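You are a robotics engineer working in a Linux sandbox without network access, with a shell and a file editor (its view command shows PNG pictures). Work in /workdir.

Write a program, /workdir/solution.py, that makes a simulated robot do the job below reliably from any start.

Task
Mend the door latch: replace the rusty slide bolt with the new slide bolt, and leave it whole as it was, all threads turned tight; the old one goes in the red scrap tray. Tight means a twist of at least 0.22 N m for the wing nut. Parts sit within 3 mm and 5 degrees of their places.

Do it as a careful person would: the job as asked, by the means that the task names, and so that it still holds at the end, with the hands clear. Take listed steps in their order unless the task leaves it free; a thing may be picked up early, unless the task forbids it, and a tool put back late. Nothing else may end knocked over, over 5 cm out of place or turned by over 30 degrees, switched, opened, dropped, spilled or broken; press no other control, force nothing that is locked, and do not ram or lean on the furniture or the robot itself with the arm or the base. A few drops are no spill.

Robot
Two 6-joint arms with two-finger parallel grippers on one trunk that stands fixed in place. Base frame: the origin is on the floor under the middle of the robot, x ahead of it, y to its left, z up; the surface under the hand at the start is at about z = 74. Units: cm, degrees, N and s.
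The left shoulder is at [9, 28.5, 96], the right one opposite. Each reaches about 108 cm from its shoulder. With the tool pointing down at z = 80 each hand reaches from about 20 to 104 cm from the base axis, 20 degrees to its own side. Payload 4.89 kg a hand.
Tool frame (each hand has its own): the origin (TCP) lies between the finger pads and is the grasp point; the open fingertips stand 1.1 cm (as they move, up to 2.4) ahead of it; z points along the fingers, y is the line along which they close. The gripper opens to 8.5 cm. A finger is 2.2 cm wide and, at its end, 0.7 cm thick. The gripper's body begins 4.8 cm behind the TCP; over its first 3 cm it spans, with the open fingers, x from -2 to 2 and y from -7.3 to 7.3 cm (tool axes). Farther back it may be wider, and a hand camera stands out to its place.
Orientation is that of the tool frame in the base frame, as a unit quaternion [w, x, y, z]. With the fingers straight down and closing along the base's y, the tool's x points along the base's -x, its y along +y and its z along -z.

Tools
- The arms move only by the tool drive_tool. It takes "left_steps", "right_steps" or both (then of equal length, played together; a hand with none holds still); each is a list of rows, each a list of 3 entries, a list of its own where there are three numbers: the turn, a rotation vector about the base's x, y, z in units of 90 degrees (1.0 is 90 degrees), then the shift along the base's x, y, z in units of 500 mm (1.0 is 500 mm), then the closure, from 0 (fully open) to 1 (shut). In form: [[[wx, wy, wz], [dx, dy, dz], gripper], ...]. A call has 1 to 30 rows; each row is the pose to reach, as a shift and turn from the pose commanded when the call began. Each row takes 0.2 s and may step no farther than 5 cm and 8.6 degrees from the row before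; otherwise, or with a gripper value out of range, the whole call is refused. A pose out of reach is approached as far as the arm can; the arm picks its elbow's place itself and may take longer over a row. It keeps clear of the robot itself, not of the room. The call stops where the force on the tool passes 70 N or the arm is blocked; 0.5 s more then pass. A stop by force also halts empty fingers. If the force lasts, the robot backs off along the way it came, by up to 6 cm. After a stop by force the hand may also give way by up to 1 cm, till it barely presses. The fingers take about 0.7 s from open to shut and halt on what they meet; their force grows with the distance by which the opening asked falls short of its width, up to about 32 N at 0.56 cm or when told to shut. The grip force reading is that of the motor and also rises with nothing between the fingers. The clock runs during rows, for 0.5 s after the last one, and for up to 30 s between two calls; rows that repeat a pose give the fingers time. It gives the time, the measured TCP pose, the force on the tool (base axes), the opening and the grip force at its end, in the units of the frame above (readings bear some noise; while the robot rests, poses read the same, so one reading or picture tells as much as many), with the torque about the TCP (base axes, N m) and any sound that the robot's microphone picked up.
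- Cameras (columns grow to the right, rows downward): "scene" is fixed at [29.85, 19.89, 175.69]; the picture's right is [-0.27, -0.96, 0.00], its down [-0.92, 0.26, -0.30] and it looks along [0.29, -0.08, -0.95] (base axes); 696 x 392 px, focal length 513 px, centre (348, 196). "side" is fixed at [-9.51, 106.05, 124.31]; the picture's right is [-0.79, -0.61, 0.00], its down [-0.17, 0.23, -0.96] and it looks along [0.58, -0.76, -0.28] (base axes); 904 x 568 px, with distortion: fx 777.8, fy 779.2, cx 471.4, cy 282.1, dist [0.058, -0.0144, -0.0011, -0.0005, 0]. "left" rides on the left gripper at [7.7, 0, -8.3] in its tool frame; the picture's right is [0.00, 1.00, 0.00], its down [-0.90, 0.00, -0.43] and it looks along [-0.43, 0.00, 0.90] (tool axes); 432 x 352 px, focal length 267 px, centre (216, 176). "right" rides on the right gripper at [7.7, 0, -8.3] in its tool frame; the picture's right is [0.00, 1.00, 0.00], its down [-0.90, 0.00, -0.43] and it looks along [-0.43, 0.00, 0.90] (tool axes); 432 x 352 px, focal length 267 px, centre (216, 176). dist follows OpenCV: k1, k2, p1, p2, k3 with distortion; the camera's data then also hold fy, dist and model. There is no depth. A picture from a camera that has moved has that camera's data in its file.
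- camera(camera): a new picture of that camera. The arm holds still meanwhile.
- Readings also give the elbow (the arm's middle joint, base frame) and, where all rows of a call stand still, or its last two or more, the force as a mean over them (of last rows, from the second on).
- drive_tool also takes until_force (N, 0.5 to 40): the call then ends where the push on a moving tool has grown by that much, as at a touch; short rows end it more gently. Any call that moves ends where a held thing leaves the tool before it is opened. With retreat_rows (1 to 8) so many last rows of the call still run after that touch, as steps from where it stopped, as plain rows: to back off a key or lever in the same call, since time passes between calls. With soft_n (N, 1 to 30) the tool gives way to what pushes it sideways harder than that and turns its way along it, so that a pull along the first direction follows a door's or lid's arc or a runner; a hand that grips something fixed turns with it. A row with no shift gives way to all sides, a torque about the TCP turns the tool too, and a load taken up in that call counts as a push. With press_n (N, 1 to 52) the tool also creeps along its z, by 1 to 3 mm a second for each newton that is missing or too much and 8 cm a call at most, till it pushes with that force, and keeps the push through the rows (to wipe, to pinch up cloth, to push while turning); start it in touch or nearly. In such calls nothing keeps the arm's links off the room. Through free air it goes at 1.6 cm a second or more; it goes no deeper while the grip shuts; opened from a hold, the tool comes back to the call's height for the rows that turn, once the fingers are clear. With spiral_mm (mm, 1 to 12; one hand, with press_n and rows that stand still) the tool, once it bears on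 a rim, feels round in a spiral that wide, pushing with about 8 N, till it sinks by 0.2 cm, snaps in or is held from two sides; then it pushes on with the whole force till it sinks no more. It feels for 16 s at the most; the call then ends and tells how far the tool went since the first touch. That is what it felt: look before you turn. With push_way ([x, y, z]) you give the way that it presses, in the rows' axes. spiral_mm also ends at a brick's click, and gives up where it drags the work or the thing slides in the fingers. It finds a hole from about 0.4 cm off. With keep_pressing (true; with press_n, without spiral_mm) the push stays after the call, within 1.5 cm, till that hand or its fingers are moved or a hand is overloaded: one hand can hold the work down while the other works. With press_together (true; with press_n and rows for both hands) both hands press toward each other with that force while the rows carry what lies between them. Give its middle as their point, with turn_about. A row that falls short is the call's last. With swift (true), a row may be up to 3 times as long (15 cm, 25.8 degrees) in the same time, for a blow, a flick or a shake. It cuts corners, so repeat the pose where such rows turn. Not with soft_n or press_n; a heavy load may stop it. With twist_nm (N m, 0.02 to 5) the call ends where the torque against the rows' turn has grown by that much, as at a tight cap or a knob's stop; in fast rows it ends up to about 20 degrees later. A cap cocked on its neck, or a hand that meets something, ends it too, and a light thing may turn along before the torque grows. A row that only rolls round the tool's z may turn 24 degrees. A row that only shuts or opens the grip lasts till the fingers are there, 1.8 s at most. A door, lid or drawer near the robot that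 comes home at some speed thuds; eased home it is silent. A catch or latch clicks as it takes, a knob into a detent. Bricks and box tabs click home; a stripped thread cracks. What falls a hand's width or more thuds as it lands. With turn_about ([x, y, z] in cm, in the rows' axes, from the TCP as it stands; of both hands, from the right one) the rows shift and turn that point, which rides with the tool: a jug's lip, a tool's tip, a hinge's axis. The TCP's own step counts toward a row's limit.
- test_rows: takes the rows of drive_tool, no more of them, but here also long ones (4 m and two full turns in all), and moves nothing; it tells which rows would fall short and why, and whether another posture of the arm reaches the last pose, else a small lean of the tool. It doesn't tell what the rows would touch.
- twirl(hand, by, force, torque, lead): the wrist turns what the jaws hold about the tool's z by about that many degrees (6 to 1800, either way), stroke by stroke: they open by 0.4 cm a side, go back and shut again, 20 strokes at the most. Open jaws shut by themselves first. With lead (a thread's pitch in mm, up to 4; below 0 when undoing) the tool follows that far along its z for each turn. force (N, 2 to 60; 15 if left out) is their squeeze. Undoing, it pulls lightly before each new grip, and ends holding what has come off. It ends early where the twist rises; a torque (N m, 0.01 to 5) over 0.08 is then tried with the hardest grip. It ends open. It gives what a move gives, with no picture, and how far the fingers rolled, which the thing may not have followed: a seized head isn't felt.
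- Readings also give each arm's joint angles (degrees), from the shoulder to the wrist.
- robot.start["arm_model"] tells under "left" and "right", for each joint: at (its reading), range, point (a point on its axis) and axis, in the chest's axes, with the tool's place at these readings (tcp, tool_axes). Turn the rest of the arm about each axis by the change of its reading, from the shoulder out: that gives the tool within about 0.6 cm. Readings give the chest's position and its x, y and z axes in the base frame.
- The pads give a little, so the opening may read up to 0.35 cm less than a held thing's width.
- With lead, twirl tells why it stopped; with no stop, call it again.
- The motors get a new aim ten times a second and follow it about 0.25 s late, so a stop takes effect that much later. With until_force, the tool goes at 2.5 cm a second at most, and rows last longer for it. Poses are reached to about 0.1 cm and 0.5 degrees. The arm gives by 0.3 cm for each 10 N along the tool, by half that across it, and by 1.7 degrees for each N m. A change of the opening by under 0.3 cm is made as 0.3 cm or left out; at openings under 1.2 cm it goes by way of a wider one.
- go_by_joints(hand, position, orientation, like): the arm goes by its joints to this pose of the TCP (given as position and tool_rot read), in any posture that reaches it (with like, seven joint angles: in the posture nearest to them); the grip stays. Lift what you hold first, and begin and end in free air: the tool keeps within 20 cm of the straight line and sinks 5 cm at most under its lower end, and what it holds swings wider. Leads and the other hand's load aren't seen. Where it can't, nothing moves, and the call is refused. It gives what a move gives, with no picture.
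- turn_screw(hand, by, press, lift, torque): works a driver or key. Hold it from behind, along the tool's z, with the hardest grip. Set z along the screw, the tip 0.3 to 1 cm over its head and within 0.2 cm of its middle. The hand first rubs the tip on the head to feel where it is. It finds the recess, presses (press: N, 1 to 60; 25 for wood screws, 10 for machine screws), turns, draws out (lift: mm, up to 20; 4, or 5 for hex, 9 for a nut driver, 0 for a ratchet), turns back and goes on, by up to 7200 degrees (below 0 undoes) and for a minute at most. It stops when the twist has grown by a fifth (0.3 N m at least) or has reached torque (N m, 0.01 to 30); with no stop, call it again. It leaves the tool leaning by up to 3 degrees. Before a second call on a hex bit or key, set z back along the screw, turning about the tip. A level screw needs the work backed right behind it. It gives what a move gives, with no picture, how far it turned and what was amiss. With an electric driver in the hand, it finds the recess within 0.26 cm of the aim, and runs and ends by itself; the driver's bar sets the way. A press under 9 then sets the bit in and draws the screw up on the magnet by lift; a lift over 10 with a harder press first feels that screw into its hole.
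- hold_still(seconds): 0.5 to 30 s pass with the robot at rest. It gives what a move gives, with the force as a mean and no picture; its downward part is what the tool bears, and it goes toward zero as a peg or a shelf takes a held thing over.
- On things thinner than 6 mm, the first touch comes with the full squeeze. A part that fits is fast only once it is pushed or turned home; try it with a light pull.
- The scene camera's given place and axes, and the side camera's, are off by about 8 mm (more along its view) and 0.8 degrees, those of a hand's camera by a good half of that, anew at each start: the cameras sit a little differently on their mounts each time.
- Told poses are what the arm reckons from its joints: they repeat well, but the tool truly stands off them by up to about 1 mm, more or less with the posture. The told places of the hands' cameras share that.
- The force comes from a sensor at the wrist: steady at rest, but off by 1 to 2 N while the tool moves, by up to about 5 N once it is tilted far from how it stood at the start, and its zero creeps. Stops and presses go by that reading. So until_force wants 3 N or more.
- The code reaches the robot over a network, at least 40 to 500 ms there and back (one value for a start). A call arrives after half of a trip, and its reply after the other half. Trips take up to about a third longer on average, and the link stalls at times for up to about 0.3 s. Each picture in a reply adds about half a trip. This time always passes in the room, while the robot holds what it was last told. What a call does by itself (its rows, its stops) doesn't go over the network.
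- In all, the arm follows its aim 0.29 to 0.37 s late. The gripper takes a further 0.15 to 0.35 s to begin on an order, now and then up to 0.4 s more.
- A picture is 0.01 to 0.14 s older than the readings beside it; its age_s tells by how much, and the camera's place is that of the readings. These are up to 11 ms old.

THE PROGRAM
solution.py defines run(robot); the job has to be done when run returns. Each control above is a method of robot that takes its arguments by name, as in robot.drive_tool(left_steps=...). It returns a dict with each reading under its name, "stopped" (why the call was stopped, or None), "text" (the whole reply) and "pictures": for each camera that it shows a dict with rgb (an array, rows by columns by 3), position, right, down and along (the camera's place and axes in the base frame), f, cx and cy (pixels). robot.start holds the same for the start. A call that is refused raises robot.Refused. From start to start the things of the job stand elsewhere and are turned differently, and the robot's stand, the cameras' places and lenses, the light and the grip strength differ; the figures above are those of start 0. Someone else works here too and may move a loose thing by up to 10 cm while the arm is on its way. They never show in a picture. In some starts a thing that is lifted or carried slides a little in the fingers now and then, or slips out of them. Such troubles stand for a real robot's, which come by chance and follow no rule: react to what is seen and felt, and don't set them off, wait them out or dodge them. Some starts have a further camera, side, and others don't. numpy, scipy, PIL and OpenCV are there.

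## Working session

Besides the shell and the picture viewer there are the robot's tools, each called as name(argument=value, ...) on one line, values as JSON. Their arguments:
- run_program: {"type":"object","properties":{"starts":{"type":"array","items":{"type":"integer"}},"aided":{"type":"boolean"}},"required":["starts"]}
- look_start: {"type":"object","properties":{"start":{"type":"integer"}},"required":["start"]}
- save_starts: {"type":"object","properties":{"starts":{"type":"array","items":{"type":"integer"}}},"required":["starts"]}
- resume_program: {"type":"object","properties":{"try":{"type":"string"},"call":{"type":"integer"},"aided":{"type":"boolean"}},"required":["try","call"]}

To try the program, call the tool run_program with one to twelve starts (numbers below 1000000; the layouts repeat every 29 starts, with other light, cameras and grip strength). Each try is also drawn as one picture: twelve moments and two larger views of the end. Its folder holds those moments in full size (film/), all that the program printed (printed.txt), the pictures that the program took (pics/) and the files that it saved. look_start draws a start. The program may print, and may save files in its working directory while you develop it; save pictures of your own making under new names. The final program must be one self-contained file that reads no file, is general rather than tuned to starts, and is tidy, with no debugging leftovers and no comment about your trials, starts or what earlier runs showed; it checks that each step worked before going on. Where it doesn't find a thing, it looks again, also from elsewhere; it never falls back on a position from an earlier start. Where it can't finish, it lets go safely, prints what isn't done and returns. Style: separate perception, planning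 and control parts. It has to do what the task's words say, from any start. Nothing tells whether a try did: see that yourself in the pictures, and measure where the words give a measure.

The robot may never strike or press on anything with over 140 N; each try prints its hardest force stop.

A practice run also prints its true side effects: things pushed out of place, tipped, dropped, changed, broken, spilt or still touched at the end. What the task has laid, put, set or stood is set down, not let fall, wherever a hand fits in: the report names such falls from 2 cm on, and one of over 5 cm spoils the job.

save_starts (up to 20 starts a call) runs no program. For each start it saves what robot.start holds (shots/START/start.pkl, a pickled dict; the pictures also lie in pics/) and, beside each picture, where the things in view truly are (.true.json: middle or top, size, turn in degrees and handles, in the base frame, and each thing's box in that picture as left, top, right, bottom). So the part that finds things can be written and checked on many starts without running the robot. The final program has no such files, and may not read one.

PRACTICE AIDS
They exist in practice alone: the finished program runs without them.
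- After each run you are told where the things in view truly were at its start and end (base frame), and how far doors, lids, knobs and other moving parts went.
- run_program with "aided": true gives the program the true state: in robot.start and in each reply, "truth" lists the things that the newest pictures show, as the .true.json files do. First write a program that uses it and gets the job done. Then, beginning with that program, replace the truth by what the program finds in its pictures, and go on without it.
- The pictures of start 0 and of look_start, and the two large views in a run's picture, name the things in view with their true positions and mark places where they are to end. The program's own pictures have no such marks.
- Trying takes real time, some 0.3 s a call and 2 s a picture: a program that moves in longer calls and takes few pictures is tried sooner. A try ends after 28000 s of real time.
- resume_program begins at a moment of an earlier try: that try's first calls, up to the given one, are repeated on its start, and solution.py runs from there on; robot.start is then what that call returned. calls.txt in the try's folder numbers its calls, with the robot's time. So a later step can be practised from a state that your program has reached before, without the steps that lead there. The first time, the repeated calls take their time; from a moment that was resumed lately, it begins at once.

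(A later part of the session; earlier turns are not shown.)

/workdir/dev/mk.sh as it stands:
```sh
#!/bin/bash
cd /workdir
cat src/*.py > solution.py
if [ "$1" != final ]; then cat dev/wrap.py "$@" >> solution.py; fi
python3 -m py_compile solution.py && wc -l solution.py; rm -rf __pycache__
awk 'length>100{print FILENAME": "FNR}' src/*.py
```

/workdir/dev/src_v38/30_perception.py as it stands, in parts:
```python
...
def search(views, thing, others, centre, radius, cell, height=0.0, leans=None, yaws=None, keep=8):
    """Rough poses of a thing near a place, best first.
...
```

```bash
cd /workdir; grep -H "takes" runs/041_*/log.txt | awk '{s=$6+0; if (s>2||s<-2) print}' | cut -c1-120; echo; grep -c "takes" runs/041_*/log.txt | tr '\n' ' '; echo; grep -l Traceback runs/041_*/log.txt; for f in $(grep -l "takes False" runs/041_*/log.txt); do echo "== $f"; grep -vE "^\[[0-9]+ [0-9]+\]    |fits " $f | grep -A14 "takes False" | cut -c1-170 | head -18; done
```

```text
runs/041_start416/log.txt:[392 762] takes False skew 8.9 cpu 0.0
runs/041_start416/log.txt:[510 1016] takes False skew 6.5 cpu 0.0
runs/041_start424/log.txt:[343 617] takes False skew 7.5 cpu 0.0
runs/041_start447/log.txt:[433 844] takes False skew 7.1 cpu 0.0
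runs/041_start723/log.txt:[334 604] takes False skew -5.3 cpu 0.0

runs/041_start416/log.txt:4 runs/041_start424/log.txt:5 runs/041_start426/log.txt:4 runs/041_start435/log.txt:2 runs/041_start439/log.txt:2 runs/041_start447/log.txt:5 runs/041_start703/log.txt:4 runs/041_start709/log.txt:2 runs/041_start719/log.txt:2 runs/041_start723/log.txt:3 runs/041_start725/log.txt:2 runs/041_start726/log.txt:2 
== runs/041_start416/log.txt
[392 762] takes False skew 8.9 cpu 0.0
[392 762] put wing nut False (73.92 -4.99 81.51 y46.3 t0.3) cpu 0.2
[393 762] plan Spot wing nut -> ('right', '(0.00 0.00 2.72 y90.0 t0.0)', 1.67, '(-15.00 -14.00 0.00 y0.0 t0.0)') cpu 0.1
[398 774] put wing nut True (54.56 -19.06 73.98 y0.3 t0.2) cpu 0.1
[408 790] recognise wing nut (54.56 -19.14 74.00 y17.3 t0.0) cpu 0.1
[408 790] locate wing nut (54.56 -19.14 74.00 y17.3 t0.0) err [ 0.06 -0.04 -0.04] yaw 0.3 truetilt 0.0 cpu 0.2
[410 790] plan Stud wing nut -> ('right', '(0.00 0.00 2.72 y-90.0 t0.0)', 1.67, '(4.40 0.00 4.50 y-143.0 t0.0)') cpu 0.0
[416 801] pick wing nut held (0.05 -0.03 -2.67 y90.0 t0.2) err [ 0.01 -0.09 -0.04] yaw 0.2 truetilt 1.0 cpu 0.1
[420 813] pose_in_hand wing nut 0.71 (73.98 -4.98 81.44 y-142.6 t0.4) expected (73.98 -4.98 81.44 y-142.9 t0.4) err [-0.03  0.13  0.  ] yaw 0.4 truetilt 1.0 cpu 0.1
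[420 813] takes True skew 0.2 cpu 0.0
[425 829] on_thread True h4.44 cpu 0.0
[425 829] start True h4.44 cpu 0.0
[455 930] tighten False h3.75 cpu 0.0
[474 961] tighten True h3.74 cpu 0.0
[474 961] do_up True h3.74 cpu 0.3
--
[510 1016] takes False skew 6.5 cpu 0.0
[510 1016] put wing nut False (65.08 -5.02 81.42 y-136.9 t0.3) cpu 0.2
== runs/041_start424/log.txt
[343 617] takes False skew 7.5 cpu 0.0
[343 617] put wing nut False (68.94 5.04 81.47 y-135.1 t0.5) cpu 0.2
[344 617] plan Spot wing nut -> ('left', '(0.00 0.00 2.72 y-90.0 t0.0)', 1.67, '(-15.00 -14.00 0.00 y0.0 t0.0)') cpu 0.1
[350 633] put wing nut True (49.50 -9.08 73.99 y0.3 t0.2) cpu 0.1
[360 643] recognise wing nut (49.52 -9.06 74.00 y0.5 t0.0) cpu 0.1
[360 643] locate wing nut (49.52 -9.06 74.00 y0.5 t0.0) err [ 0.02  0.04 -0.04] yaw 0.5 truetilt 0.0 cpu 0.1
[362 643] plan Stud wing nut -> ('left', '(0.00 0.00 2.72 y-90.0 t0.0)', 1.67, '(4.40 0.00 4.50 y-143.0 t0.0)') cpu 0.0
[368 654] pick wing nut held (0.03 -0.01 -2.72 y89.9 t0.4) err [-0.04 -0.1  -0.04] yaw 0.0 truetilt 0.0 cpu 0.1
[372 665] pose_in_hand wing nut 0.75 (68.91 5.01 81.45 y-142.4 t0.4) expected (68.91 5.02 81.45 y-142.9 t0.4) err [0.01 0.01 0.01] yaw -0.4 truetilt 0.0 cpu 0.2
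[372 665] takes True skew 0.3 cpu 0.0
[377 680] on_thread True h4.44 cpu 0.0
[377 680] start True h4.44 cpu 0.0
[416 797] tighten True h3.74 cpu 0.0
[416 797] do_up True h3.74 cpu 0.2
[416 797] put wing nut True (68.92 4.99 77.74 y-33.7 t0.0) cpu 0.5
== runs/041_start447/log.txt
[433 844] takes False skew 7.1 cpu 0.0
[433 844] put wing nut False (60.13 -0.08 81.52 y-135.8 t0.4) cpu 0.2
[434 844] plan Spot wing nut -> ('left', '(0.00 0.00 2.72 y-90.0 t0.0)', 1.67, '(-22.00 -14.00 0.00 y45.0 t0.0)') cpu 0.1
[440 859] put wing nut True (42.50 -14.06 74.00 y44.8 t0.4) cpu 0.1
[450 870] recognise wing nut (42.47 -14.04 74.00 y46.2 t0.0) cpu 0.1
[450 870] locate wing nut (42.47 -14.04 74.00 y46.2 t0.0) err [-0.03 -0.04 -0.04] yaw 0.2 truetilt 0.0 cpu 0.1
[452 870] plan Stud wing nut -> ('left', '(0.00 0.00 2.72 y-90.0 t0.0)', 1.67, '(-4.40 0.00 4.50 y-143.0 t0.0)') cpu 0.0
[458 881] pick wing nut held (-0.09 0.03 -2.74 y90.4 t0.3) err [ 0.01 -0.13 -0.04] yaw 0.2 truetilt 0.0 cpu 0.1
[461 891] pose_in_hand wing nut 0.65 (60.17 -0.09 81.45 y-144.1 t0.2) expected (60.18 -0.08 81.48 y-143.5 t0.2) err [-0.03 -0.09  0.01] yaw -0.1 truetilt 0.0 cpu 0.1
[461 891] takes True skew -0.3 cpu 0.0
[466 906] on_thread True h4.44 cpu 0.0
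[466 906] start True h4.44 cpu 0.0
[515 1033] tighten True h3.74 cpu 0.1
[515 1033] do_up True h3.74 cpu 0.3
[515 1033] put wing nut True (60.11 -0.07 77.74 y-30.8 t0.0) cpu 0.6
== runs/041_start723/log.txt
[334 604] takes False skew -5.3 cpu 0.0
[334 604] put wing nut False (73.91 -5.01 81.51 y-148.5 t0.4) cpu 0.2
[335 604] plan Spot wing nut -> ('right', '(0.00 0.00 2.72 y-90.0 t0.0)', 1.67, '(-15.00 -14.00 0.00 y0.0 t0.0)') cpu 0.1
[341 620] put wing nut True (54.49 -19.01 74.03 y0.3 t0.1) cpu 0.1
[351 631] recognise wing nut (54.50 -19.01 74.00 y0.2 t0.0) cpu 0.1
[351 631] locate wing nut (54.50 -19.01 74.00 y0.2 t0.0) err [-0.   -0.01 -0.04] yaw 0.2 truetilt 0.0 cpu 0.1
[353 631] plan Stud wing nut -> ('right', '(0.00 0.00 2.72 y-90.0 t0.0)', 1.67, '(4.40 0.00 4.50 y-143.0 t0.0)') cpu 0.0
[359 641] pick wing nut held (-0.00 -0.02 -2.67 y89.8 t0.2) err [ 0.02  0.01 -0.04] yaw -0.2 truetilt 1.0 cpu 0.1
[363 653] pose_in_hand wing nut 0.71 (73.93 -4.96 81.22 y-142.3 t0.4) expected (73.92 -4.97 81.39 y-142.8 t0.4) err [ 0.02  0.04 -0.02] yaw 0.7 truetilt 1.0 cpu 0.1
[363 653] takes True skew 0.3 cpu 0.0
[368 668] on_thread True h4.44 cpu 0.0
[368 668] start True h4.44 cpu 0.0
[405 777] tighten True h3.74 cpu 0.0
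[405 777] do_up True h3.74 cpu 0.2
[405 777] put wing nut True (73.90 -4.96 77.74 y-30.3 t0.0) cpu 0.5
```

```bash
cd /workdir; python3 - <<'E'
import re,glob,numpy as np
tw=[]
for f in sorted(glob.glob('runs/04[01]_*/log.txt')):
    L=open(f).read().split('\n')
    for k,l in enumerate(L):
        if 'tighten True' in l:
            v=[float(re.search(r'M \[(.*?)\]',x)[1].split()[2]) for x in L[k-3:k]]
            tw.append(np.mean(v))
print(len(tw), round(min(tw),3), round(max(tw),3))
E
diff -r dev/src_v38 src
```

```text
48 0.453 0.623
diff -r dev/src_v38/40_planning.py src/40_planning.py
9c9
< MOST_YAW = 125.0
---
> MOST_YAW = 130.0
12a13,14
> # A nut put on with the hand at this yaw to the latch comes tight with its wings along the bolt.
> CATCH_YAW = 127.0
34a37,40
>     def takes(self, grasp, held):
>         """Whether the thing can go there as it now lies in the fingers."""
>         return True
> 
70c76
<         nut.stud, self.tight = self, False
---
>         nut.stud, self.tight, self.refusals = self, False, 0
73,74c79,81
<         """The hand stands upright, with a clockwise half turn ahead of it."""
<         offset = raised(self.offset, THREAD_START - NUT_SEAT) @ pose(yaw=90 - yaw_of(grasp.hand))
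---
>         """The hand stands upright, with a long clockwise turn ahead of it."""
>         yaw = min(CATCH_YAW, MOST_YAW - 1 - yaw_of(self.anchor.pose)) - yaw_of(grasp.hand)
>         offset = raised(self.offset, THREAD_START - NUT_SEAT) @ pose(yaw=yaw)
75a83,88
> 
>     def takes(self, grasp, held):
>         """A nut held askew, but not by its hub's flats, snaps round on the stud: grip it anew."""
>         askew = 3.5 < abs(yaw_of(held @ grasp.hand)) < 18
>         self.refusals += askew
>         return not askew or self.refusals > 2
diff -r dev/src_v38/60_job.py src/60_job.py
370c370,371
<         way = None if place.exact and tilt_of(thing.pose) > 5 else self.plan(place, arms)
---
>         to_table = isinstance(place, Spot) or (place.exact and tilt_of(thing.pose) > 5)
>         way = None if to_table else self.plan(place, arms)
476a478,479
>                 if not place.takes(grasp, self.held):
>                     return False
```

```bash
cd /workdir; sed -i 's/^CATCH_YAW = 127.0/CATCH_YAW = 128.0/' src/40_planning.py; dev/mk.sh final; grep -nE "CATCH_YAW|truth|pickle|_trace|_log|open\(" solution.py; md5sum solution.py; cp solution.py dev/solution_v42.py
```

```text
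1800 solution.py
888:CATCH_YAW = 128.0
954:        yaw = min(CATCH_YAW, MOST_YAW - 1 - yaw_of(self.anchor.pose)) - yaw_of(grasp.hand)
77262aa0490ef5d21193f90cc4d74d8f  solution.py
```

run_program(starts=[800,801,802,803,804,805,806,807,808,809,810,811])

```text
start 800: the program ran to its end; ended at 1049 s after 489 calls; force stops 0; side effects: none; picture: runs/042_start800/film.png
truly, at the start (base frame, cm): new slide bolt middle [52.6, 33.3, 76.0], turned -110.0 degrees; latch cover middle [69.5, -5.0, 78.7], turned -90.0 degrees; wing nut middle [65.1, -5.0, 78.8], turned -90.0 degrees; wing nut middle [73.9, -5.0, 78.8], turned -90.0 degrees; rusty slide bolt middle [69.5, -4.2, 78.6], turned -90.0 degrees; red scrap tray top [70.5, -32.5, 74.4], turned -90.0 degrees; red scrap tray middle [70.5, -32.5, 75.5], turned -90.0 degrees; leaflet middle [94.7, 0.6, 87.3], turned -88.0 degrees
truly, at the end (base frame, cm): new slide bolt middle [69.6, -4.3, 78.6], turned -90.0 degrees; latch cover middle [69.5, -5.0, 78.7], turned -90.0 degrees; wing nut middle [65.1, -5.0, 78.8], turned 90.0 degrees; wing nut middle [73.9, -5.0, 78.8], turned 92.0 degrees; rusty slide bolt middle [70.4, -32.4, 76.4], turned 0.0 degrees; red scrap tray top [70.5, -32.5, 74.4], turned -90.0 degrees
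The latch is mended.

start 801: the program ran to its end; ended at 903 s after 480 calls; force stops 0; side effects: none; picture: runs/042_start801/film.png
truly, at the start (base frame, cm): new slide bolt middle [60.7, 35.3, 76.0], turned -175.0 degrees; latch cover middle [64.5, 5.0, 78.7], turned -90.0 degrees; wing nut middle [60.1, 5.0, 78.8], turned -90.0 degrees; wing nut middle [68.9, 5.0, 78.8], turned -90.0 degrees; rusty slide bolt middle [64.5, 5.8, 78.6], turned -90.0 degrees; red scrap tray top [65.5, -22.5, 74.4], turned -90.0 degrees; red scrap tray middle [65.5, -22.5, 75.5], turned -90.0 degrees; leaflet middle [87.8, 8.9, 87.3], turned -96.0 degrees
truly, at the end (base frame, cm): new slide bolt middle [64.5, 5.6, 78.6], turned -90.0 degrees; latch cover middle [64.5, 5.0, 78.7], turned -90.0 degrees; wing nut middle [60.1, 5.0, 78.8], turned 95.0 degrees; wing nut middle [68.9, 5.0, 78.8], turned 92.0 degrees; rusty slide bolt middle [65.8, -22.4, 76.4], turned 0.0 degrees; red scrap tray top [65.5, -22.5, 74.4], turned -90.0 degrees
The latch is mended.

start 802: the program ran to its end; ended at 940 s after 496 calls; force stops 0; side effects: none; picture: runs/042_start802/film.png
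truly, at the start (base frame, cm): new slide bolt middle [90.7, 35.3, 76.0], turned -41.0 degrees; latch cover middle [74.5, 5.0, 78.7], turned -90.0 degrees; wing nut middle [70.1, 5.0, 78.8], turned -90.0 degrees; wing nut middle [78.9, 5.0, 78.8], turned -90.0 degrees; rusty slide bolt middle [74.5, 5.8, 78.6], turned -90.0 degrees; red scrap tray top [75.5, -22.5, 74.4], turned -90.0 degrees; red scrap tray middle [75.5, -22.5, 75.5], turned -90.0 degrees
truly, at the end (base frame, cm): new slide bolt middle [74.5, 5.7, 78.6], turned -90.0 degrees; latch cover middle [74.5, 5.0, 78.7], turned -90.0 degrees; wing nut middle [70.1, 5.0, 78.8], turned -86.0 degrees; wing nut middle [78.9, 5.0, 78.8], turned -86.0 degrees; rusty slide bolt middle [75.7, -22.3, 76.4], turned 0.0 degrees; red scrap tray top [75.5, -22.5, 74.4], turned -90.0 degrees
wing nut: it slipped in the fingers
The latch is mended.

start 803: the program ran to its end; ended at 907 s after 493 calls; force stops 0; side effects: none; picture: runs/042_start803/film.png
truly, at the start (base frame, cm): new slide bolt middle [53.4, 28.0, 76.0], turned 31.0 degrees; latch cover middle [64.5, 5.0, 78.7], turned -90.0 degrees; wing nut middle [60.1, 5.0, 78.8], turned -90.0 degrees; wing nut middle [68.9, 5.0, 78.8], turned -90.0 degrees; rusty slide bolt middle [64.5, 5.8, 78.6], turned -90.0 degrees; red scrap tray top [65.5, -22.5, 74.4], turned -90.0 degrees; red scrap tray middle [65.5, -22.5, 75.5], turned -90.0 degrees
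truly, at the end (base frame, cm): new slide bolt middle [64.5, 5.8, 78.6], turned -90.0 degrees; latch cover middle [64.5, 4.9, 78.7], turned -90.0 degrees; wing nut middle [60.1, 5.0, 78.8], turned -90.0 degrees; wing nut middle [68.9, 5.0, 78.8], turned -89.0 degrees; rusty slide bolt middle [65.4, -22.4, 76.4], turned 0.0 degrees; red scrap tray top [65.5, -22.5, 74.4], turned -90.0 degrees
new bolt: it slipped in the fingers
The latch is mended.

start 804: the program ran to its end; ended at 982 s after 478 calls; force stops 0; side effects: none; picture: runs/042_start804/film.png
truly, at the start (base frame, cm): new slide bolt middle [37.0, 25.8, 76.0], turned -24.0 degrees; latch cover middle [64.5, 10.0, 78.7], turned -90.0 degrees; wing nut middle [60.1, 10.0, 78.8], turned -90.0 degrees; wing nut middle [68.9, 10.0, 78.8], turned -90.0 degrees; rusty slide bolt middle [64.5, 10.8, 78.6], turned -90.0 degrees; red scrap tray top [65.5, -17.5, 74.4], turned -90.0 degrees; red scrap tray middle [65.5, -17.5, 75.5], turned -90.0 degrees; leaflet middle [87.0, 15.6, 87.3], turned -80.0 degrees
truly, at the end (base frame, cm): new slide bolt middle [64.6, 10.7, 78.6], turned -90.0 degrees; latch cover middle [64.6, 10.0, 78.7], turned -90.0 degrees; wing nut middle [60.1, 10.0, 78.8], turned 90.0 degrees; wing nut middle [68.9, 10.0, 78.8], turned 90.0 degrees; rusty slide bolt middle [65.8, -17.4, 76.4], turned 0.0 degrees; red scrap tray top [65.5, -17.5, 74.4], turned -90.0 degrees
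The latch is mended.

start 805: the program ran to its end; ended at 1068 s after 495 calls; force stops 0; side effects: none; picture: runs/042_start805/film.png
truly, at the start (base frame, cm): new slide bolt middle [73.2, 24.5, 76.0], turned 176.0 degrees; latch cover middle [64.5, -5.0, 78.7], turned -90.0 degrees; wing nut middle [60.1, -5.0, 78.8], turned -90.0 degrees; wing nut middle [68.9, -5.0, 78.8], turned -90.0 degrees; rusty slide bolt middle [64.5, -4.2, 78.6], turned -90.0 degrees; red scrap tray top [65.5, -32.5, 74.4], turned -90.0 degrees; red scrap tray middle [65.5, -32.5, 75.5], turned -90.0 degrees
truly, at the end (base frame, cm): new slide bolt middle [64.6, -4.3, 78.6], turned -90.0 degrees; latch cover middle [64.4, -5.0, 78.7], turned -90.0 degrees; wing nut middle [60.1, -5.0, 78.8], turned 88.0 degrees; wing nut middle [68.9, -5.0, 78.8], turned -91.0 degrees; rusty slide bolt middle [65.8, -32.3, 76.4], turned -180.0 degrees; red scrap tray top [65.5, -32.5, 74.4], turned -90.0 degrees; red scrap tray middle [65.5, -32.5, 75.5], turned -90.0 degrees
The latch is mended.

start 806: the program ran to its end; ended at 889 s after 490 calls; force stops 0; side effects: none; picture: runs/042_start806/film.png
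truly, at the start (base frame, cm): new slide bolt middle [54.0, 26.0, 76.0], turned 80.0 degrees; latch cover middle [69.5, 0.0, 78.7], turned -90.0 degrees; wing nut middle [65.1, 0.0, 78.8], turned -90.0 degrees; wing nut middle [73.9, 0.0, 78.8], turned -90.0 degrees; rusty slide bolt middle [69.5, 0.8, 78.6], turned -90.0 degrees; red scrap tray top [70.5, -27.5, 74.4], turned -90.0 degrees; red scrap tray middle [70.5, -27.5, 75.5], turned -90.0 degrees; leaflet middle [92.3, 8.3, 87.3], turned -86.0 degrees
truly, at the end (base frame, cm): new slide bolt middle [69.5, 0.8, 78.6], turned -90.0 degrees; latch cover middle [69.5, 0.0, 78.7], turned -90.0 degrees; wing nut middle [65.1, 0.0, 78.8], turned 90.0 degrees; wing nut middle [73.9, 0.0, 78.8], turned 93.0 degrees; rusty slide bolt middle [70.8, -27.3, 76.4], turned 0.0 degrees; red scrap tray top [70.5, -27.5, 74.4], turned -90.0 degrees
The latch is mended.

start 807: the program ran to its end; ended at 923 s after 515 calls; force stops 0; side effects: none; picture: runs/042_start807/film.png
truly, at the start (base frame, cm): new slide bolt middle [55.9, 21.3, 76.0], turned 38.0 degrees; latch cover middle [74.5, 0.0, 78.7], turned -90.0 degrees; wing nut middle [70.1, 0.0, 78.8], turned -90.0 degrees; wing nut middle [78.9, 0.0, 78.8], turned -90.0 degrees; rusty slide bolt middle [74.5, 0.8, 78.6], turned -90.0 degrees; red scrap tray top [75.5, -27.5, 74.4], turned -90.0 degrees; red scrap tray middle [75.5, -27.5, 75.5], turned -90.0 degrees
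truly, at the end (base frame, cm): new slide bolt middle [74.5, 0.7, 78.6], turned -90.0 degrees; latch cover middle [74.5, 0.0, 78.7], turned -90.0 degrees; wing nut middle [70.1, 0.0, 78.8], turned 92.0 degrees; wing nut middle [78.9, 0.0, 78.8], turned -91.0 degrees; rusty slide bolt middle [75.3, -27.3, 76.4], turned 0.0 degrees; red scrap tray top [75.5, -27.5, 74.4], turned -90.0 degrees
wing nut: it is no longer where it was
The latch is mended.

start 808: the program ran to its end; ended at 1160 s after 617 calls; force stops 0; side effects: none; picture: runs/042_start808/film.png
truly, at the start (base frame, cm): new slide bolt middle [69.6, 39.6, 76.0], turned 30.0 degrees; latch cover middle [74.5, 0.0, 78.7], turned -90.0 degrees; wing nut middle [70.1, 0.0, 78.8], turned -90.0 degrees; wing nut middle [78.9, 0.0, 78.8], turned -90.0 degrees; rusty slide bolt middle [74.5, 0.8, 78.6], turned -90.0 degrees; red scrap tray top [75.5, -27.5, 74.4], turned -90.0 degrees; red scrap tray middle [75.5, -27.5, 75.5], turned -90.0 degrees
truly, at the end (base frame, cm): new slide bolt middle [74.6, 0.7, 78.6], turned -90.0 degrees; latch cover middle [74.5, 0.0, 78.7], turned -90.0 degrees; wing nut middle [70.1, 0.0, 78.8], turned -89.0 degrees; wing nut middle [78.9, 0.0, 78.8], turned 88.0 degrees; rusty slide bolt middle [75.8, -27.7, 76.4], turned 0.0 degrees; red scrap tray top [75.5, -27.5, 74.4], turned -90.0 degrees
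wing nut: it slipped in the fingers
The latch is mended.

start 809: the program ran to its end; ended at 1021 s after 487 calls; force stops 0; side effects: none; picture: runs/042_start809/film.png
truly, at the start (base frame, cm): new slide bolt middle [62.9, 37.9, 76.0], turned -137.0 degrees; latch cover middle [69.5, 10.0, 78.7], turned -90.0 degrees; wing nut middle [65.1, 10.0, 78.8], turned -90.0 degrees; wing nut middle [73.9, 10.0, 78.8], turned -90.0 degrees; rusty slide bolt middle [69.5, 10.8, 78.6], turned -90.0 degrees; red scrap tray top [70.5, -17.5, 74.4], turned -90.0 degrees; red scrap tray middle [70.5, -17.5, 75.5], turned -90.0 degrees; leaflet middle [95.8, 11.1, 87.3], turned -90.0 degrees
truly, at the end (base frame, cm): new slide bolt middle [69.5, 10.6, 78.6], turned -90.0 degrees; latch cover middle [69.5, 10.0, 78.7], turned -90.0 degrees; wing nut middle [65.1, 10.0, 78.8], turned 92.0 degrees; wing nut middle [73.9, 10.0, 78.8], turned 91.0 degrees; rusty slide bolt middle [70.7, -17.7, 76.4], turned 0.0 degrees; red scrap tray top [70.5, -17.5, 74.4], turned -90.0 degrees
The latch is mended.

start 810: the program ran to its end; ended at 945 s after 549 calls; force stops 0; side effects: none; picture: runs/042_start810/film.png
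truly, at the start (base frame, cm): new slide bolt middle [54.6, 16.6, 76.0], turned -159.0 degrees; latch cover middle [69.5, -5.0, 78.7], turned -90.0 degrees; wing nut middle [65.1, -5.0, 78.8], turned -90.0 degrees; wing nut middle [73.9, -5.0, 78.8], turned -90.0 degrees; rusty slide bolt middle [69.5, -4.2, 78.6], turned -90.0 degrees; red scrap tray top [70.5, -32.5, 74.4], turned -90.0 degrees; red scrap tray middle [70.5, -32.5, 75.5], turned -90.0 degrees; leaflet middle [92.3, 0.7, 87.3], turned -76.0 degrees
truly, at the end (base frame, cm): new slide bolt middle [69.6, -4.3, 78.6], turned -90.0 degrees; latch cover middle [69.5, -5.0, 78.7], turned -90.0 degrees; wing nut middle [65.1, -5.0, 78.8], turned -88.0 degrees; wing nut middle [73.9, -5.0, 78.8], turned 90.0 degrees; rusty slide bolt middle [70.4, -32.3, 76.4], turned 0.0 degrees; red scrap tray top [70.5, -32.5, 74.4], turned -90.0 degrees
The latch is mended.

start 811: the program ran to its end; ended at 913 s after 506 calls; force stops 0; side effects: none; picture: runs/042_start811/film.png
truly, at the start (base frame, cm): new slide bolt middle [48.4, 12.9, 76.0], turned -138.0 degrees; latch cover middle [64.5, -5.0, 78.7], turned -90.0 degrees; wing nut middle [60.1, -5.0, 78.8], turned -90.0 degrees; wing nut middle [68.9, -5.0, 78.8], turned -90.0 degrees; rusty slide bolt middle [64.5, -4.2, 78.6], turned -90.0 degrees; red scrap tray top [65.5, -32.5, 74.4], turned -90.0 degrees; red scrap tray middle [65.5, -32.5, 75.5], turned -90.0 degrees; leaflet middle [91.5, 2.3, 87.3], turned -93.0 degrees
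truly, at the end (base frame, cm): new slide bolt middle [64.6, -4.2, 78.6], turned -90.0 degrees; latch cover middle [64.4, -5.0, 78.7], turned -90.0 degrees; wing nut middle [60.1, -5.0, 78.8], turned 89.0 degrees; wing nut middle [68.9, -5.0, 78.8], turned 93.0 degrees; rusty slide bolt middle [65.7, -32.4, 76.4], turned 0.0 degrees; red scrap tray top [65.5, -32.5, 74.4], turned -90.0 degrees; red scrap tray middle [65.5, -32.5, 75.5], turned -90.0 degrees
cover: it is no longer where it was
The latch is mended.
```

```bash
cd /workdir; md5sum solution.py dev/solution_v42.py
```

```text
77262aa0490ef5d21193f90cc4d74d8f  solution.py
77262aa0490ef5d21193f90cc4d74d8f  dev/solution_v42.py
```

run_program(starts=[812,813,814,815,816,817,818,819,820,821,822,823])

```text
start 812: the program ran to its end; ended at 1026 s after 558 calls; force stops 0; side effects: none; picture: runs/043_start812/film.png
truly, at the start (base frame, cm): new slide bolt middle [57.8, 30.5, 76.0], turned -159.0 degrees; latch cover middle [69.5, 10.0, 78.7], turned -90.0 degrees; wing nut middle [65.1, 10.0, 78.8], turned -90.0 degrees; wing nut middle [73.9, 10.0, 78.8], turned -90.0 degrees; rusty slide bolt middle [69.5, 10.8, 78.6], turned -90.0 degrees; red scrap tray top [70.5, -17.5, 74.4], turned -90.0 degrees; red scrap tray middle [70.5, -17.5, 75.5], turned -90.0 degrees
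truly, at the end (base frame, cm): new slide bolt middle [69.6, 10.7, 78.6], turned -90.0 degrees; latch cover middle [69.5, 10.0, 78.7], turned -90.0 degrees; wing nut middle [65.1, 10.0, 78.8], turned 93.0 degrees; wing nut middle [73.9, 10.0, 78.8], turned -89.0 degrees; rusty slide bolt middle [70.4, -17.3, 76.4], turned -180.0 degrees; red scrap tray top [70.5, -17.5, 74.4], turned -90.0 degrees
wing nut: it slipped in the fingers
new bolt: it is no longer where it was
new bolt: it slipped in the fingers
The latch is mended.

start 813: the program ran to its end; ended at 887 s after 503 calls; force stops 0; side effects: none; picture: runs/043_start813/film.png
truly, at the start (base frame, cm): new slide bolt middle [73.1, 25.3, 76.0], turned -78.0 degrees; latch cover middle [74.5, -5.0, 78.7], turned -90.0 degrees; wing nut middle [70.1, -5.0, 78.8], turned -90.0 degrees; wing nut middle [78.9, -5.0, 78.8], turned -90.0 degrees; rusty slide bolt middle [74.5, -4.2, 78.6], turned -90.0 degrees; red scrap tray top [75.5, -32.5, 74.4], turned -90.0 degrees; red scrap tray middle [75.5, -32.5, 75.5], turned -90.0 degrees
truly, at the end (base frame, cm): new slide bolt middle [74.6, -4.3, 78.6], turned -90.0 degrees; latch cover middle [74.5, -5.0, 78.7], turned -90.0 degrees; wing nut middle [70.1, -5.0, 78.8], turned 92.0 degrees; wing nut middle [78.9, -5.0, 78.8], turned 90.0 degrees; rusty slide bolt middle [75.8, -32.4, 76.4], turned 0.0 degrees; red scrap tray top [75.5, -32.5, 74.4], turned -90.0 degrees
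new bolt: it is no longer where it was
The latch is mended.

start 814: the program ran to its end; ended at 1030 s after 515 calls; force stops 0; side effects: none; picture: runs/043_start814/film.png
truly, at the start (base frame, cm): new slide bolt middle [43.0, 23.5, 76.0], turned 92.0 degrees; latch cover middle [69.5, 10.0, 78.7], turned -90.0 degrees; wing nut middle [65.1, 10.0, 78.8], turned -90.0 degrees; wing nut middle [73.9, 10.0, 78.8], turned -90.0 degrees; rusty slide bolt middle [69.5, 10.8, 78.6], turned -90.0 degrees; red scrap tray top [70.5, -17.5, 74.4], turned -90.0 degrees; red scrap tray middle [70.5, -17.5, 75.5], turned -90.0 degrees; leaflet middle [91.5, 14.9, 87.3], turned -86.0 degrees
truly, at the end (base frame, cm): new slide bolt middle [69.5, 10.6, 78.6], turned -90.0 degrees; latch cover middle [69.5, 10.0, 78.7], turned -91.0 degrees; wing nut middle [65.1, 10.0, 78.8], turned -89.0 degrees; wing nut middle [73.9, 10.0, 78.8], turned 89.0 degrees; rusty slide bolt middle [70.7, -17.3, 76.4], turned 0.0 degrees; red scrap tray top [70.5, -17.5, 74.4], turned -90.0 degrees
The latch is mended.

start 815: the program ran to its end; ended at 1258 s after 634 calls; force stops 0; side effects: none; picture: runs/043_start815/film.png
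truly, at the start (base frame, cm): new slide bolt middle [63.7, 34.1, 76.0], turned -178.0 degrees; latch cover middle [74.5, -5.0, 78.7], turned -90.0 degrees; wing nut middle [70.1, -5.0, 78.8], turned -90.0 degrees; wing nut middle [78.9, -5.0, 78.8], turned -90.0 degrees; rusty slide bolt middle [74.5, -4.2, 78.6], turned -90.0 degrees; red scrap tray top [75.5, -32.5, 74.4], turned -90.0 degrees; red scrap tray middle [75.5, -32.5, 75.5], turned -90.0 degrees
truly, at the end (base frame, cm): new slide bolt middle [74.5, -4.3, 78.6], turned -90.0 degrees; latch cover middle [74.5, -4.9, 78.7], turned -90.0 degrees; wing nut middle [70.1, -5.0, 78.8], turned 92.0 degrees; wing nut middle [78.9, -5.0, 78.8], turned -92.0 degrees; rusty slide bolt middle [75.7, -32.3, 76.4], turned 0.0 degrees; red scrap tray top [75.5, -32.5, 74.4], turned -90.0 degrees
wing nut: it slipped in the fingers
The latch is mended.

start 816: the program ran to its end; ended at 950 s after 480 calls; force stops 0; side effects: none; picture: runs/043_start816/film.png
truly, at the start (base frame, cm): new slide bolt middle [48.4, 9.7, 76.0], turned 111.0 degrees; latch cover middle [69.5, -5.0, 78.7], turned -90.0 degrees; wing nut middle [65.1, -5.0, 78.8], turned -90.0 degrees; wing nut middle [73.9, -5.0, 78.8], turned -90.0 degrees; rusty slide bolt middle [69.5, -4.2, 78.6], turned -90.0 degrees; red scrap tray top [70.5, -32.5, 74.4], turned -90.0 degrees; red scrap tray middle [70.5, -32.5, 75.5], turned -90.0 degrees; leaflet middle [90.4, 2.5, 87.3], turned -90.0 degrees
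truly, at the end (base frame, cm): new slide bolt middle [69.6, -4.3, 78.6], turned -90.0 degrees; latch cover middle [69.5, -5.0, 78.7], turned -90.0 degrees; wing nut middle [65.1, -5.0, 78.8], turned -89.0 degrees; wing nut middle [73.9, -5.0, 78.8], turned 92.0 degrees; rusty slide bolt middle [70.8, -32.4, 76.4], turned 0.0 degrees; red scrap tray top [70.5, -32.5, 74.4], turned -90.0 degrees
The latch is mended.

start 817: the program ran to its end; ended at 899 s after 476 calls; force stops 0; side effects: none; picture: runs/043_start817/film.png
truly, at the start (base frame, cm): new slide bolt middle [57.1, -6.9, 76.0], turned -45.0 degrees; latch cover middle [74.5, -10.0, 78.7], turned -90.0 degrees; wing nut middle [70.1, -10.0, 78.8], turned -90.0 degrees; wing nut middle [78.9, -10.0, 78.8], turned -90.0 degrees; rusty slide bolt middle [74.5, -9.2, 78.6], turned -90.0 degrees; red scrap tray top [75.5, -37.5, 74.4], turned -90.0 degrees; red scrap tray middle [75.5, -37.5, 75.5], turned -90.0 degrees
truly, at the end (base frame, cm): new slide bolt middle [74.6, -9.3, 78.6], turned -90.0 degrees; latch cover middle [74.5, -10.0, 78.7], turned -90.0 degrees; wing nut middle [70.1, -10.0, 78.8], turned 92.0 degrees; wing nut middle [78.9, -10.0, 78.8], turned -88.0 degrees; rusty slide bolt middle [75.7, -37.3, 76.4], turned 0.0 degrees; red scrap tray top [75.5, -37.5, 74.4], turned -90.0 degrees
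The latch is mended.

start 818: the program ran to its end; ended at 968 s after 548 calls; force stops 0; side effects: none; picture: runs/043_start818/film.png
truly, at the start (base frame, cm): new slide bolt middle [72.6, 35.3, 76.0], turned 133.0 degrees; latch cover middle [69.5, 0.0, 78.7], turned -90.0 degrees; wing nut middle [65.1, 0.0, 78.8], turned -90.0 degrees; wing nut middle [73.9, 0.0, 78.8], turned -90.0 degrees; rusty slide bolt middle [69.5, 0.8, 78.6], turned -90.0 degrees; red scrap tray top [70.5, -27.5, 74.4], turned -90.0 degrees; red scrap tray middle [70.5, -27.5, 75.5], turned -90.0 degrees
truly, at the end (base frame, cm): new slide bolt middle [69.6, 0.8, 78.6], turned -90.0 degrees; latch cover middle [69.5, 0.0, 78.7], turned -90.0 degrees; wing nut middle [65.1, 0.0, 78.8], turned 93.0 degrees; wing nut middle [73.9, 0.0, 78.8], turned 90.0 degrees; rusty slide bolt middle [70.7, -27.7, 76.4], turned 0.0 degrees; red scrap tray top [70.5, -27.5, 74.4], turned -90.0 degrees
wing nut: it slipped in the fingers
new bolt: it is no longer where it was
wing nut: it slipped in the fingers
The latch is mended.

start 819: the program ran to its end; ended at 1168 s after 618 calls; force stops 0; side effects: none; picture: runs/043_start819/film.png
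truly, at the start (base frame, cm): new slide bolt middle [60.8, 23.2, 76.0], turned -167.0 degrees; latch cover middle [69.5, 5.0, 78.7], turned -90.0 degrees; wing nut middle [65.1, 5.0, 78.8], turned -90.0 degrees; wing nut middle [73.9, 5.0, 78.8], turned -90.0 degrees; rusty slide bolt middle [69.5, 5.8, 78.6], turned -90.0 degrees; red scrap tray top [70.5, -22.5, 74.4], turned -90.0 degrees; red scrap tray middle [70.5, -22.5, 75.5], turned -90.0 degrees
truly, at the end (base frame, cm): new slide bolt middle [69.5, 5.7, 78.6], turned -90.0 degrees; latch cover middle [69.5, 5.0, 78.7], turned -90.0 degrees; wing nut middle [65.1, 5.0, 78.8], turned -89.0 degrees; wing nut middle [73.9, 5.0, 78.8], turned -90.0 degrees; rusty slide bolt middle [70.8, -22.4, 76.4], turned 0.0 degrees; red scrap tray top [70.5, -22.5, 74.4], turned -90.0 degrees
cover: it slipped in the fingers
new bolt: it slipped in the fingers
cover: it is no longer where it was
The latch is mended.

start 820: the program ran to its end; ended at 946 s after 549 calls; force stops 0; side effects: none; picture: runs/043_start820/film.png
truly, at the start (base frame, cm): new slide bolt middle [70.8, 34.4, 76.0], turned -8.0 degrees; latch cover middle [69.5, 5.0, 78.7], turned -90.0 degrees; wing nut middle [65.1, 5.0, 78.8], turned -90.0 degrees; wing nut middle [73.9, 5.0, 78.8], turned -90.0 degrees; rusty slide bolt middle [69.5, 5.8, 78.6], turned -90.0 degrees; red scrap tray top [70.5, -22.5, 74.4], turned -90.0 degrees; red scrap tray middle [70.5, -22.5, 75.5], turned -90.0 degrees
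truly, at the end (base frame, cm): new slide bolt middle [69.5, 5.7, 78.6], turned -90.0 degrees; latch cover middle [69.5, 5.0, 78.7], turned -90.0 degrees; wing nut middle [65.1, 5.0, 78.8], turned 92.0 degrees; wing nut middle [73.9, 5.0, 78.8], turned 91.0 degrees; rusty slide bolt middle [70.8, -22.4, 76.4], turned 0.0 degrees; red scrap tray top [70.5, -22.5, 74.4], turned -90.0 degrees
wing nut: it slipped in the fingers
wing nut: it slipped in the fingers
wing nut: it is no longer where it was
The latch is mended.

start 821: the program ran to its end; ended at 1153 s after 502 calls; force stops 0; side effects: none; picture: runs/043_start821/film.png
truly, at the start (base frame, cm): new slide bolt middle [61.8, 21.7, 76.0], turned -106.0 degrees; latch cover middle [74.5, -5.0, 78.7], turned -90.0 degrees; wing nut middle [70.1, -5.0, 78.8], turned -90.0 degrees; wing nut middle [78.9, -5.0, 78.8], turned -90.0 degrees; rusty slide bolt middle [74.5, -4.2, 78.6], turned -90.0 degrees; red scrap tray top [75.5, -32.5, 74.4], turned -90.0 degrees; red scrap tray middle [75.5, -32.5, 75.5], turned -90.0 degrees
truly, at the end (base frame, cm): new slide bolt middle [74.6, -4.4, 78.6], turned -90.0 degrees; latch cover middle [74.5, -5.0, 78.7], turned -90.0 degrees; wing nut middle [70.1, -5.0, 78.8], turned 88.0 degrees; wing nut middle [78.9, -5.0, 78.8], turned -89.0 degrees; rusty slide bolt middle [75.8, -32.4, 76.4], turned 0.0 degrees; red scrap tray top [75.5, -32.5, 74.4], turned -90.0 degrees
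wing nut: it is no longer where it was
The latch is mended.

start 822: the program ran to its end; ended at 1094 s after 492 calls; force stops 0; side effects: none; picture: runs/043_start822/film.png
truly, at the start (base frame, cm): new slide bolt middle [72.9, 17.5, 76.0], turned -8.0 degrees; latch cover middle [69.5, -5.0, 78.7], turned -90.0 degrees; wing nut middle [65.1, -5.0, 78.8], turned -90.0 degrees; wing nut middle [73.9, -5.0, 78.8], turned -90.0 degrees; rusty slide bolt middle [69.5, -4.2, 78.6], turned -90.0 degrees; red scrap tray top [70.5, -32.5, 74.4], turned -90.0 degrees; red scrap tray middle [70.5, -32.5, 75.5], turned -90.0 degrees
truly, at the end (base frame, cm): new slide bolt middle [69.6, -4.3, 78.6], turned -90.0 degrees; latch cover middle [69.6, -4.9, 78.7], turned -90.0 degrees; wing nut middle [65.1, -5.0, 78.8], turned 91.0 degrees; wing nut middle [73.9, -5.0, 78.8], turned -92.0 degrees; rusty slide bolt middle [70.4, -32.2, 76.4], turned 0.0 degrees; red scrap tray top [70.5, -32.5, 74.4], turned -90.0 degrees
The latch is mended.

start 823: the program ran to its end; ended at 976 s after 528 calls; force stops 0; side effects: none; picture: runs/043_start823/film.png
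truly, at the start (base frame, cm): new slide bolt middle [67.6, 31.0, 76.0], turned 39.0 degrees; latch cover middle [79.5, 10.0, 78.7], turned -90.0 degrees; wing nut middle [75.1, 10.0, 78.8], turned -90.0 degrees; wing nut middle [83.9, 10.0, 78.8], turned -90.0 degrees; rusty slide bolt middle [79.5, 10.8, 78.6], turned -90.0 degrees; red scrap tray top [80.5, -17.5, 74.4], turned -90.0 degrees; red scrap tray middle [80.5, -17.5, 75.5], turned -90.0 degrees
truly, at the end (base frame, cm): new slide bolt middle [79.5, 10.8, 78.6], turned -90.0 degrees; latch cover middle [79.5, 10.0, 78.7], turned -90.0 degrees; wing nut middle [75.1, 10.0, 78.8], turned -88.0 degrees; wing nut middle [83.9, 10.0, 78.8], turned -91.0 degrees; rusty slide bolt middle [80.4, -17.4, 76.4], turned 0.0 degrees; red scrap tray top [80.5, -17.5, 74.4], turned -90.0 degrees
wing nut: it slipped in the fingers
The latch is mended.
```

run_program(starts=[824,825,826,827,828])

```text
start 824: the program ran to its end; ended at 1007 s after 499 calls; force stops 0; side effects: none; picture: runs/044_start824/film.png
truly, at the start (base frame, cm): new slide bolt middle [47.7, 21.7, 76.0], turned -151.0 degrees; latch cover middle [64.5, 0.0, 78.7], turned -90.0 degrees; wing nut middle [60.1, 0.0, 78.8], turned -90.0 degrees; wing nut middle [68.9, 0.0, 78.8], turned -90.0 degrees; rusty slide bolt middle [64.5, 0.8, 78.6], turned -90.0 degrees; red scrap tray top [65.5, -27.5, 74.4], turned -90.0 degrees; red scrap tray middle [65.5, -27.5, 75.5], turned -90.0 degrees; leaflet middle [90.2, -6.4, 87.3], turned -89.0 degrees
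truly, at the end (base frame, cm): new slide bolt middle [64.4, 0.8, 78.6], turned -90.0 degrees; latch cover middle [64.4, -0.1, 78.7], turned -90.0 degrees; wing nut middle [60.1, 0.0, 78.8], turned -90.0 degrees; wing nut middle [68.9, 0.0, 78.8], turned -91.0 degrees; rusty slide bolt middle [65.6, -27.6, 76.4], turned 0.0 degrees; red scrap tray top [65.5, -27.5, 74.4], turned -90.0 degrees; red scrap tray middle [65.5, -27.5, 75.5], turned -90.0 degrees
The latch is mended.

start 825: the program ran to its end; ended at 943 s after 503 calls; force stops 0; side effects: none; picture: runs/044_start825/film.png
truly, at the start (base frame, cm): new slide bolt middle [62.1, 26.6, 76.0], turned 144.0 degrees; latch cover middle [69.5, -5.0, 78.7], turned -90.0 degrees; wing nut middle [65.1, -5.0, 78.8], turned -90.0 degrees; wing nut middle [73.9, -5.0, 78.8], turned -90.0 degrees; rusty slide bolt middle [69.5, -4.2, 78.6], turned -90.0 degrees; red scrap tray top [70.5, -32.5, 74.4], turned -90.0 degrees; red scrap tray middle [70.5, -32.5, 75.5], turned -90.0 degrees; leaflet middle [92.0, 6.3, 87.3], turned -81.0 degrees
truly, at the end (base frame, cm): new slide bolt middle [69.5, -4.3, 78.6], turned -90.0 degrees; latch cover middle [69.4, -5.0, 78.7], turned -90.0 degrees; wing nut middle [65.1, -5.0, 78.8], turned -85.0 degrees; wing nut middle [73.9, -5.0, 78.8], turned 87.0 degrees; rusty slide bolt middle [70.7, -32.7, 76.4], turned 0.0 degrees; red scrap tray top [70.5, -32.5, 74.4], turned -90.0 degrees
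cover: it is no longer where it was
The latch is mended.

start 826: the program ran to its end; ended at 1127 s after 519 calls; force stops 0; side effects: none; picture: runs/044_start826/film.png
truly, at the start (base frame, cm): new slide bolt middle [66.8, 34.0, 76.0], turned -119.0 degrees; latch cover middle [64.5, -5.0, 78.7], turned -90.0 degrees; wing nut middle [60.1, -5.0, 78.8], turned -90.0 degrees; wing nut middle [68.9, -5.0, 78.8], turned -90.0 degrees; rusty slide bolt middle [64.5, -4.2, 78.6], turned -90.0 degrees; red scrap tray top [65.5, -32.5, 74.4], turned -90.0 degrees; red scrap tray middle [65.5, -32.5, 75.5], turned -90.0 degrees
truly, at the end (base frame, cm): new slide bolt middle [64.5, -4.3, 78.6], turned -90.0 degrees; latch cover middle [64.5, -5.0, 78.7], turned -90.0 degrees; wing nut middle [60.1, -5.0, 78.8], turned 92.0 degrees; wing nut middle [68.9, -5.0, 78.8], turned 92.0 degrees; rusty slide bolt middle [65.7, -32.3, 76.4], turned 0.0 degrees; red scrap tray top [65.5, -32.5, 74.4], turned -90.0 degrees; red scrap tray middle [65.5, -32.5, 75.5], turned -90.0 degrees
new bolt: it is no longer where it was
The latch is mended.

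start 827: the program ran to its end; ended at 904 s after 479 calls; force stops 0; side effects: none; picture: runs/044_start827/film.png
truly, at the start (base frame, cm): new slide bolt middle [46.7, 9.2, 76.0], turned -40.0 degrees; latch cover middle [74.5, -10.0, 78.7], turned -90.0 degrees; wing nut middle [70.1, -10.0, 78.8], turned -90.0 degrees; wing nut middle [78.9, -10.0, 78.8], turned -90.0 degrees; rusty slide bolt middle [74.5, -9.2, 78.6], turned -90.0 degrees; red scrap tray top [75.5, -37.5, 74.4], turned -90.0 degrees; red scrap tray middle [75.5, -37.5, 75.5], turned -90.0 degrees
truly, at the end (base frame, cm): new slide bolt middle [74.6, -9.3, 78.6], turned -90.0 degrees; latch cover middle [74.6, -10.0, 78.7], turned -90.0 degrees; wing nut middle [70.1, -10.0, 78.8], turned -88.0 degrees; wing nut middle [78.9, -10.0, 78.8], turned 91.0 degrees; rusty slide bolt middle [75.7, -37.3, 76.4], turned 0.0 degrees; red scrap tray top [75.5, -37.5, 74.4], turned -90.0 degrees
The latch is mended.

start 828: the program ran to its end; ended at 1139 s after 598 calls; force stops 0; side effects: none; picture: runs/044_start828/film.png
truly, at the start (base frame, cm): new slide bolt middle [69.7, 28.2, 76.0], turned 94.0 degrees; latch cover middle [79.5, 0.0, 78.7], turned -90.0 degrees; wing nut middle [75.1, 0.0, 78.8], turned -90.0 degrees; wing nut middle [83.9, 0.0, 78.8], turned -90.0 degrees; rusty slide bolt middle [79.5, 0.8, 78.6], turned -90.0 degrees; red scrap tray top [80.5, -27.5, 74.4], turned -90.0 degrees; red scrap tray middle [80.5, -27.5, 75.5], turned -90.0 degrees
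truly, at the end (base frame, cm): new slide bolt middle [79.5, 0.7, 78.6], turned -90.0 degrees; latch cover middle [79.5, 0.0, 78.7], turned -90.0 degrees; wing nut middle [75.1, 0.0, 78.8], turned -88.0 degrees; wing nut middle [83.9, 0.0, 78.8], turned -89.0 degrees; rusty slide bolt middle [80.7, -27.4, 76.4], turned 0.0 degrees; red scrap tray top [80.5, -27.5, 74.4], turned -90.0 degrees
cover: it slipped in the fingers
wing nut: it slipped in the fingers
wing nut: it slipped in the fingers
wing nut: it slipped in the fingers
The latch is mended.
```

View /workdir/runs/043_start819/film.png

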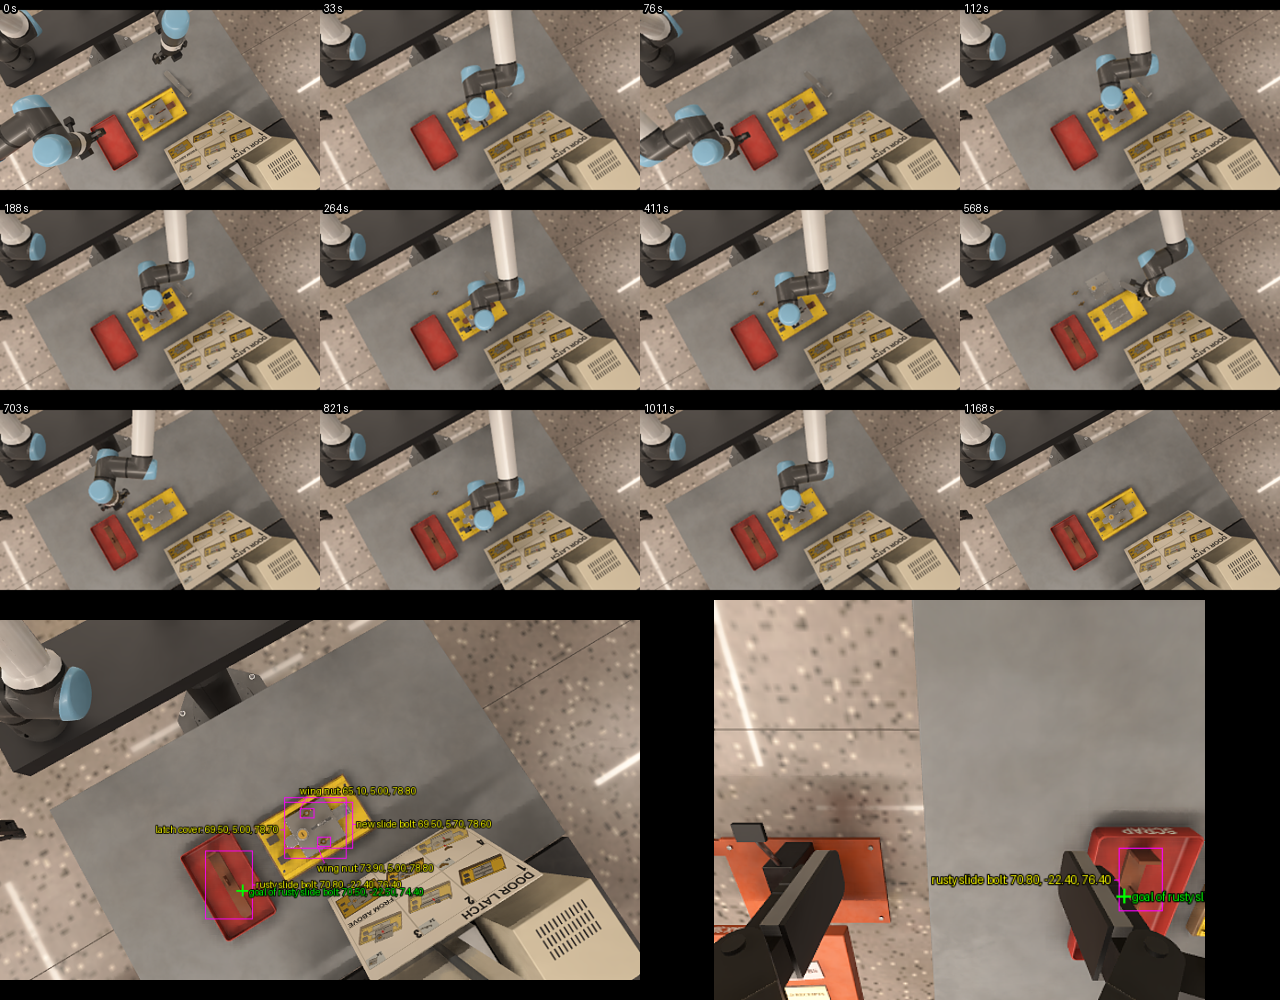

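```bash
cd /workdir; md5sum solution.py runs/044_start828/solution.py runs/042_start800/solution.py; P=$(ls runs/04[234]_*/printed.txt); echo "tries $(echo $P | wc -w)"; echo "mended $(grep -l 'is mended' $P | wc -l)"; echo "slips $(cat $P | grep -c slipped) in $(grep -l slipped $P | wc -l)"; echo "moved $(cat $P | grep -c 'no longer') in $(grep -l 'no longer' $P | wc -l)"; cat $P | sort | uniq -c
```

```text
77262aa0490ef5d21193f90cc4d74d8f  solution.py
77262aa0490ef5d21193f90cc4d74d8f  runs/044_start828/solution.py
77262aa0490ef5d21193f90cc4d74d8f  runs/042_start800/solution.py
tries 29
mended 29
slips 17 in 10
moved 10 in 10
     29 The latch is mended.
      3 cover: it is no longer where it was
      2 cover: it slipped in the fingers
      4 new bolt: it is no longer where it was
      3 new bolt: it slipped in the fingers
      3 wing nut: it is no longer where it was
     12 wing nut: it slipped in the fingers
```

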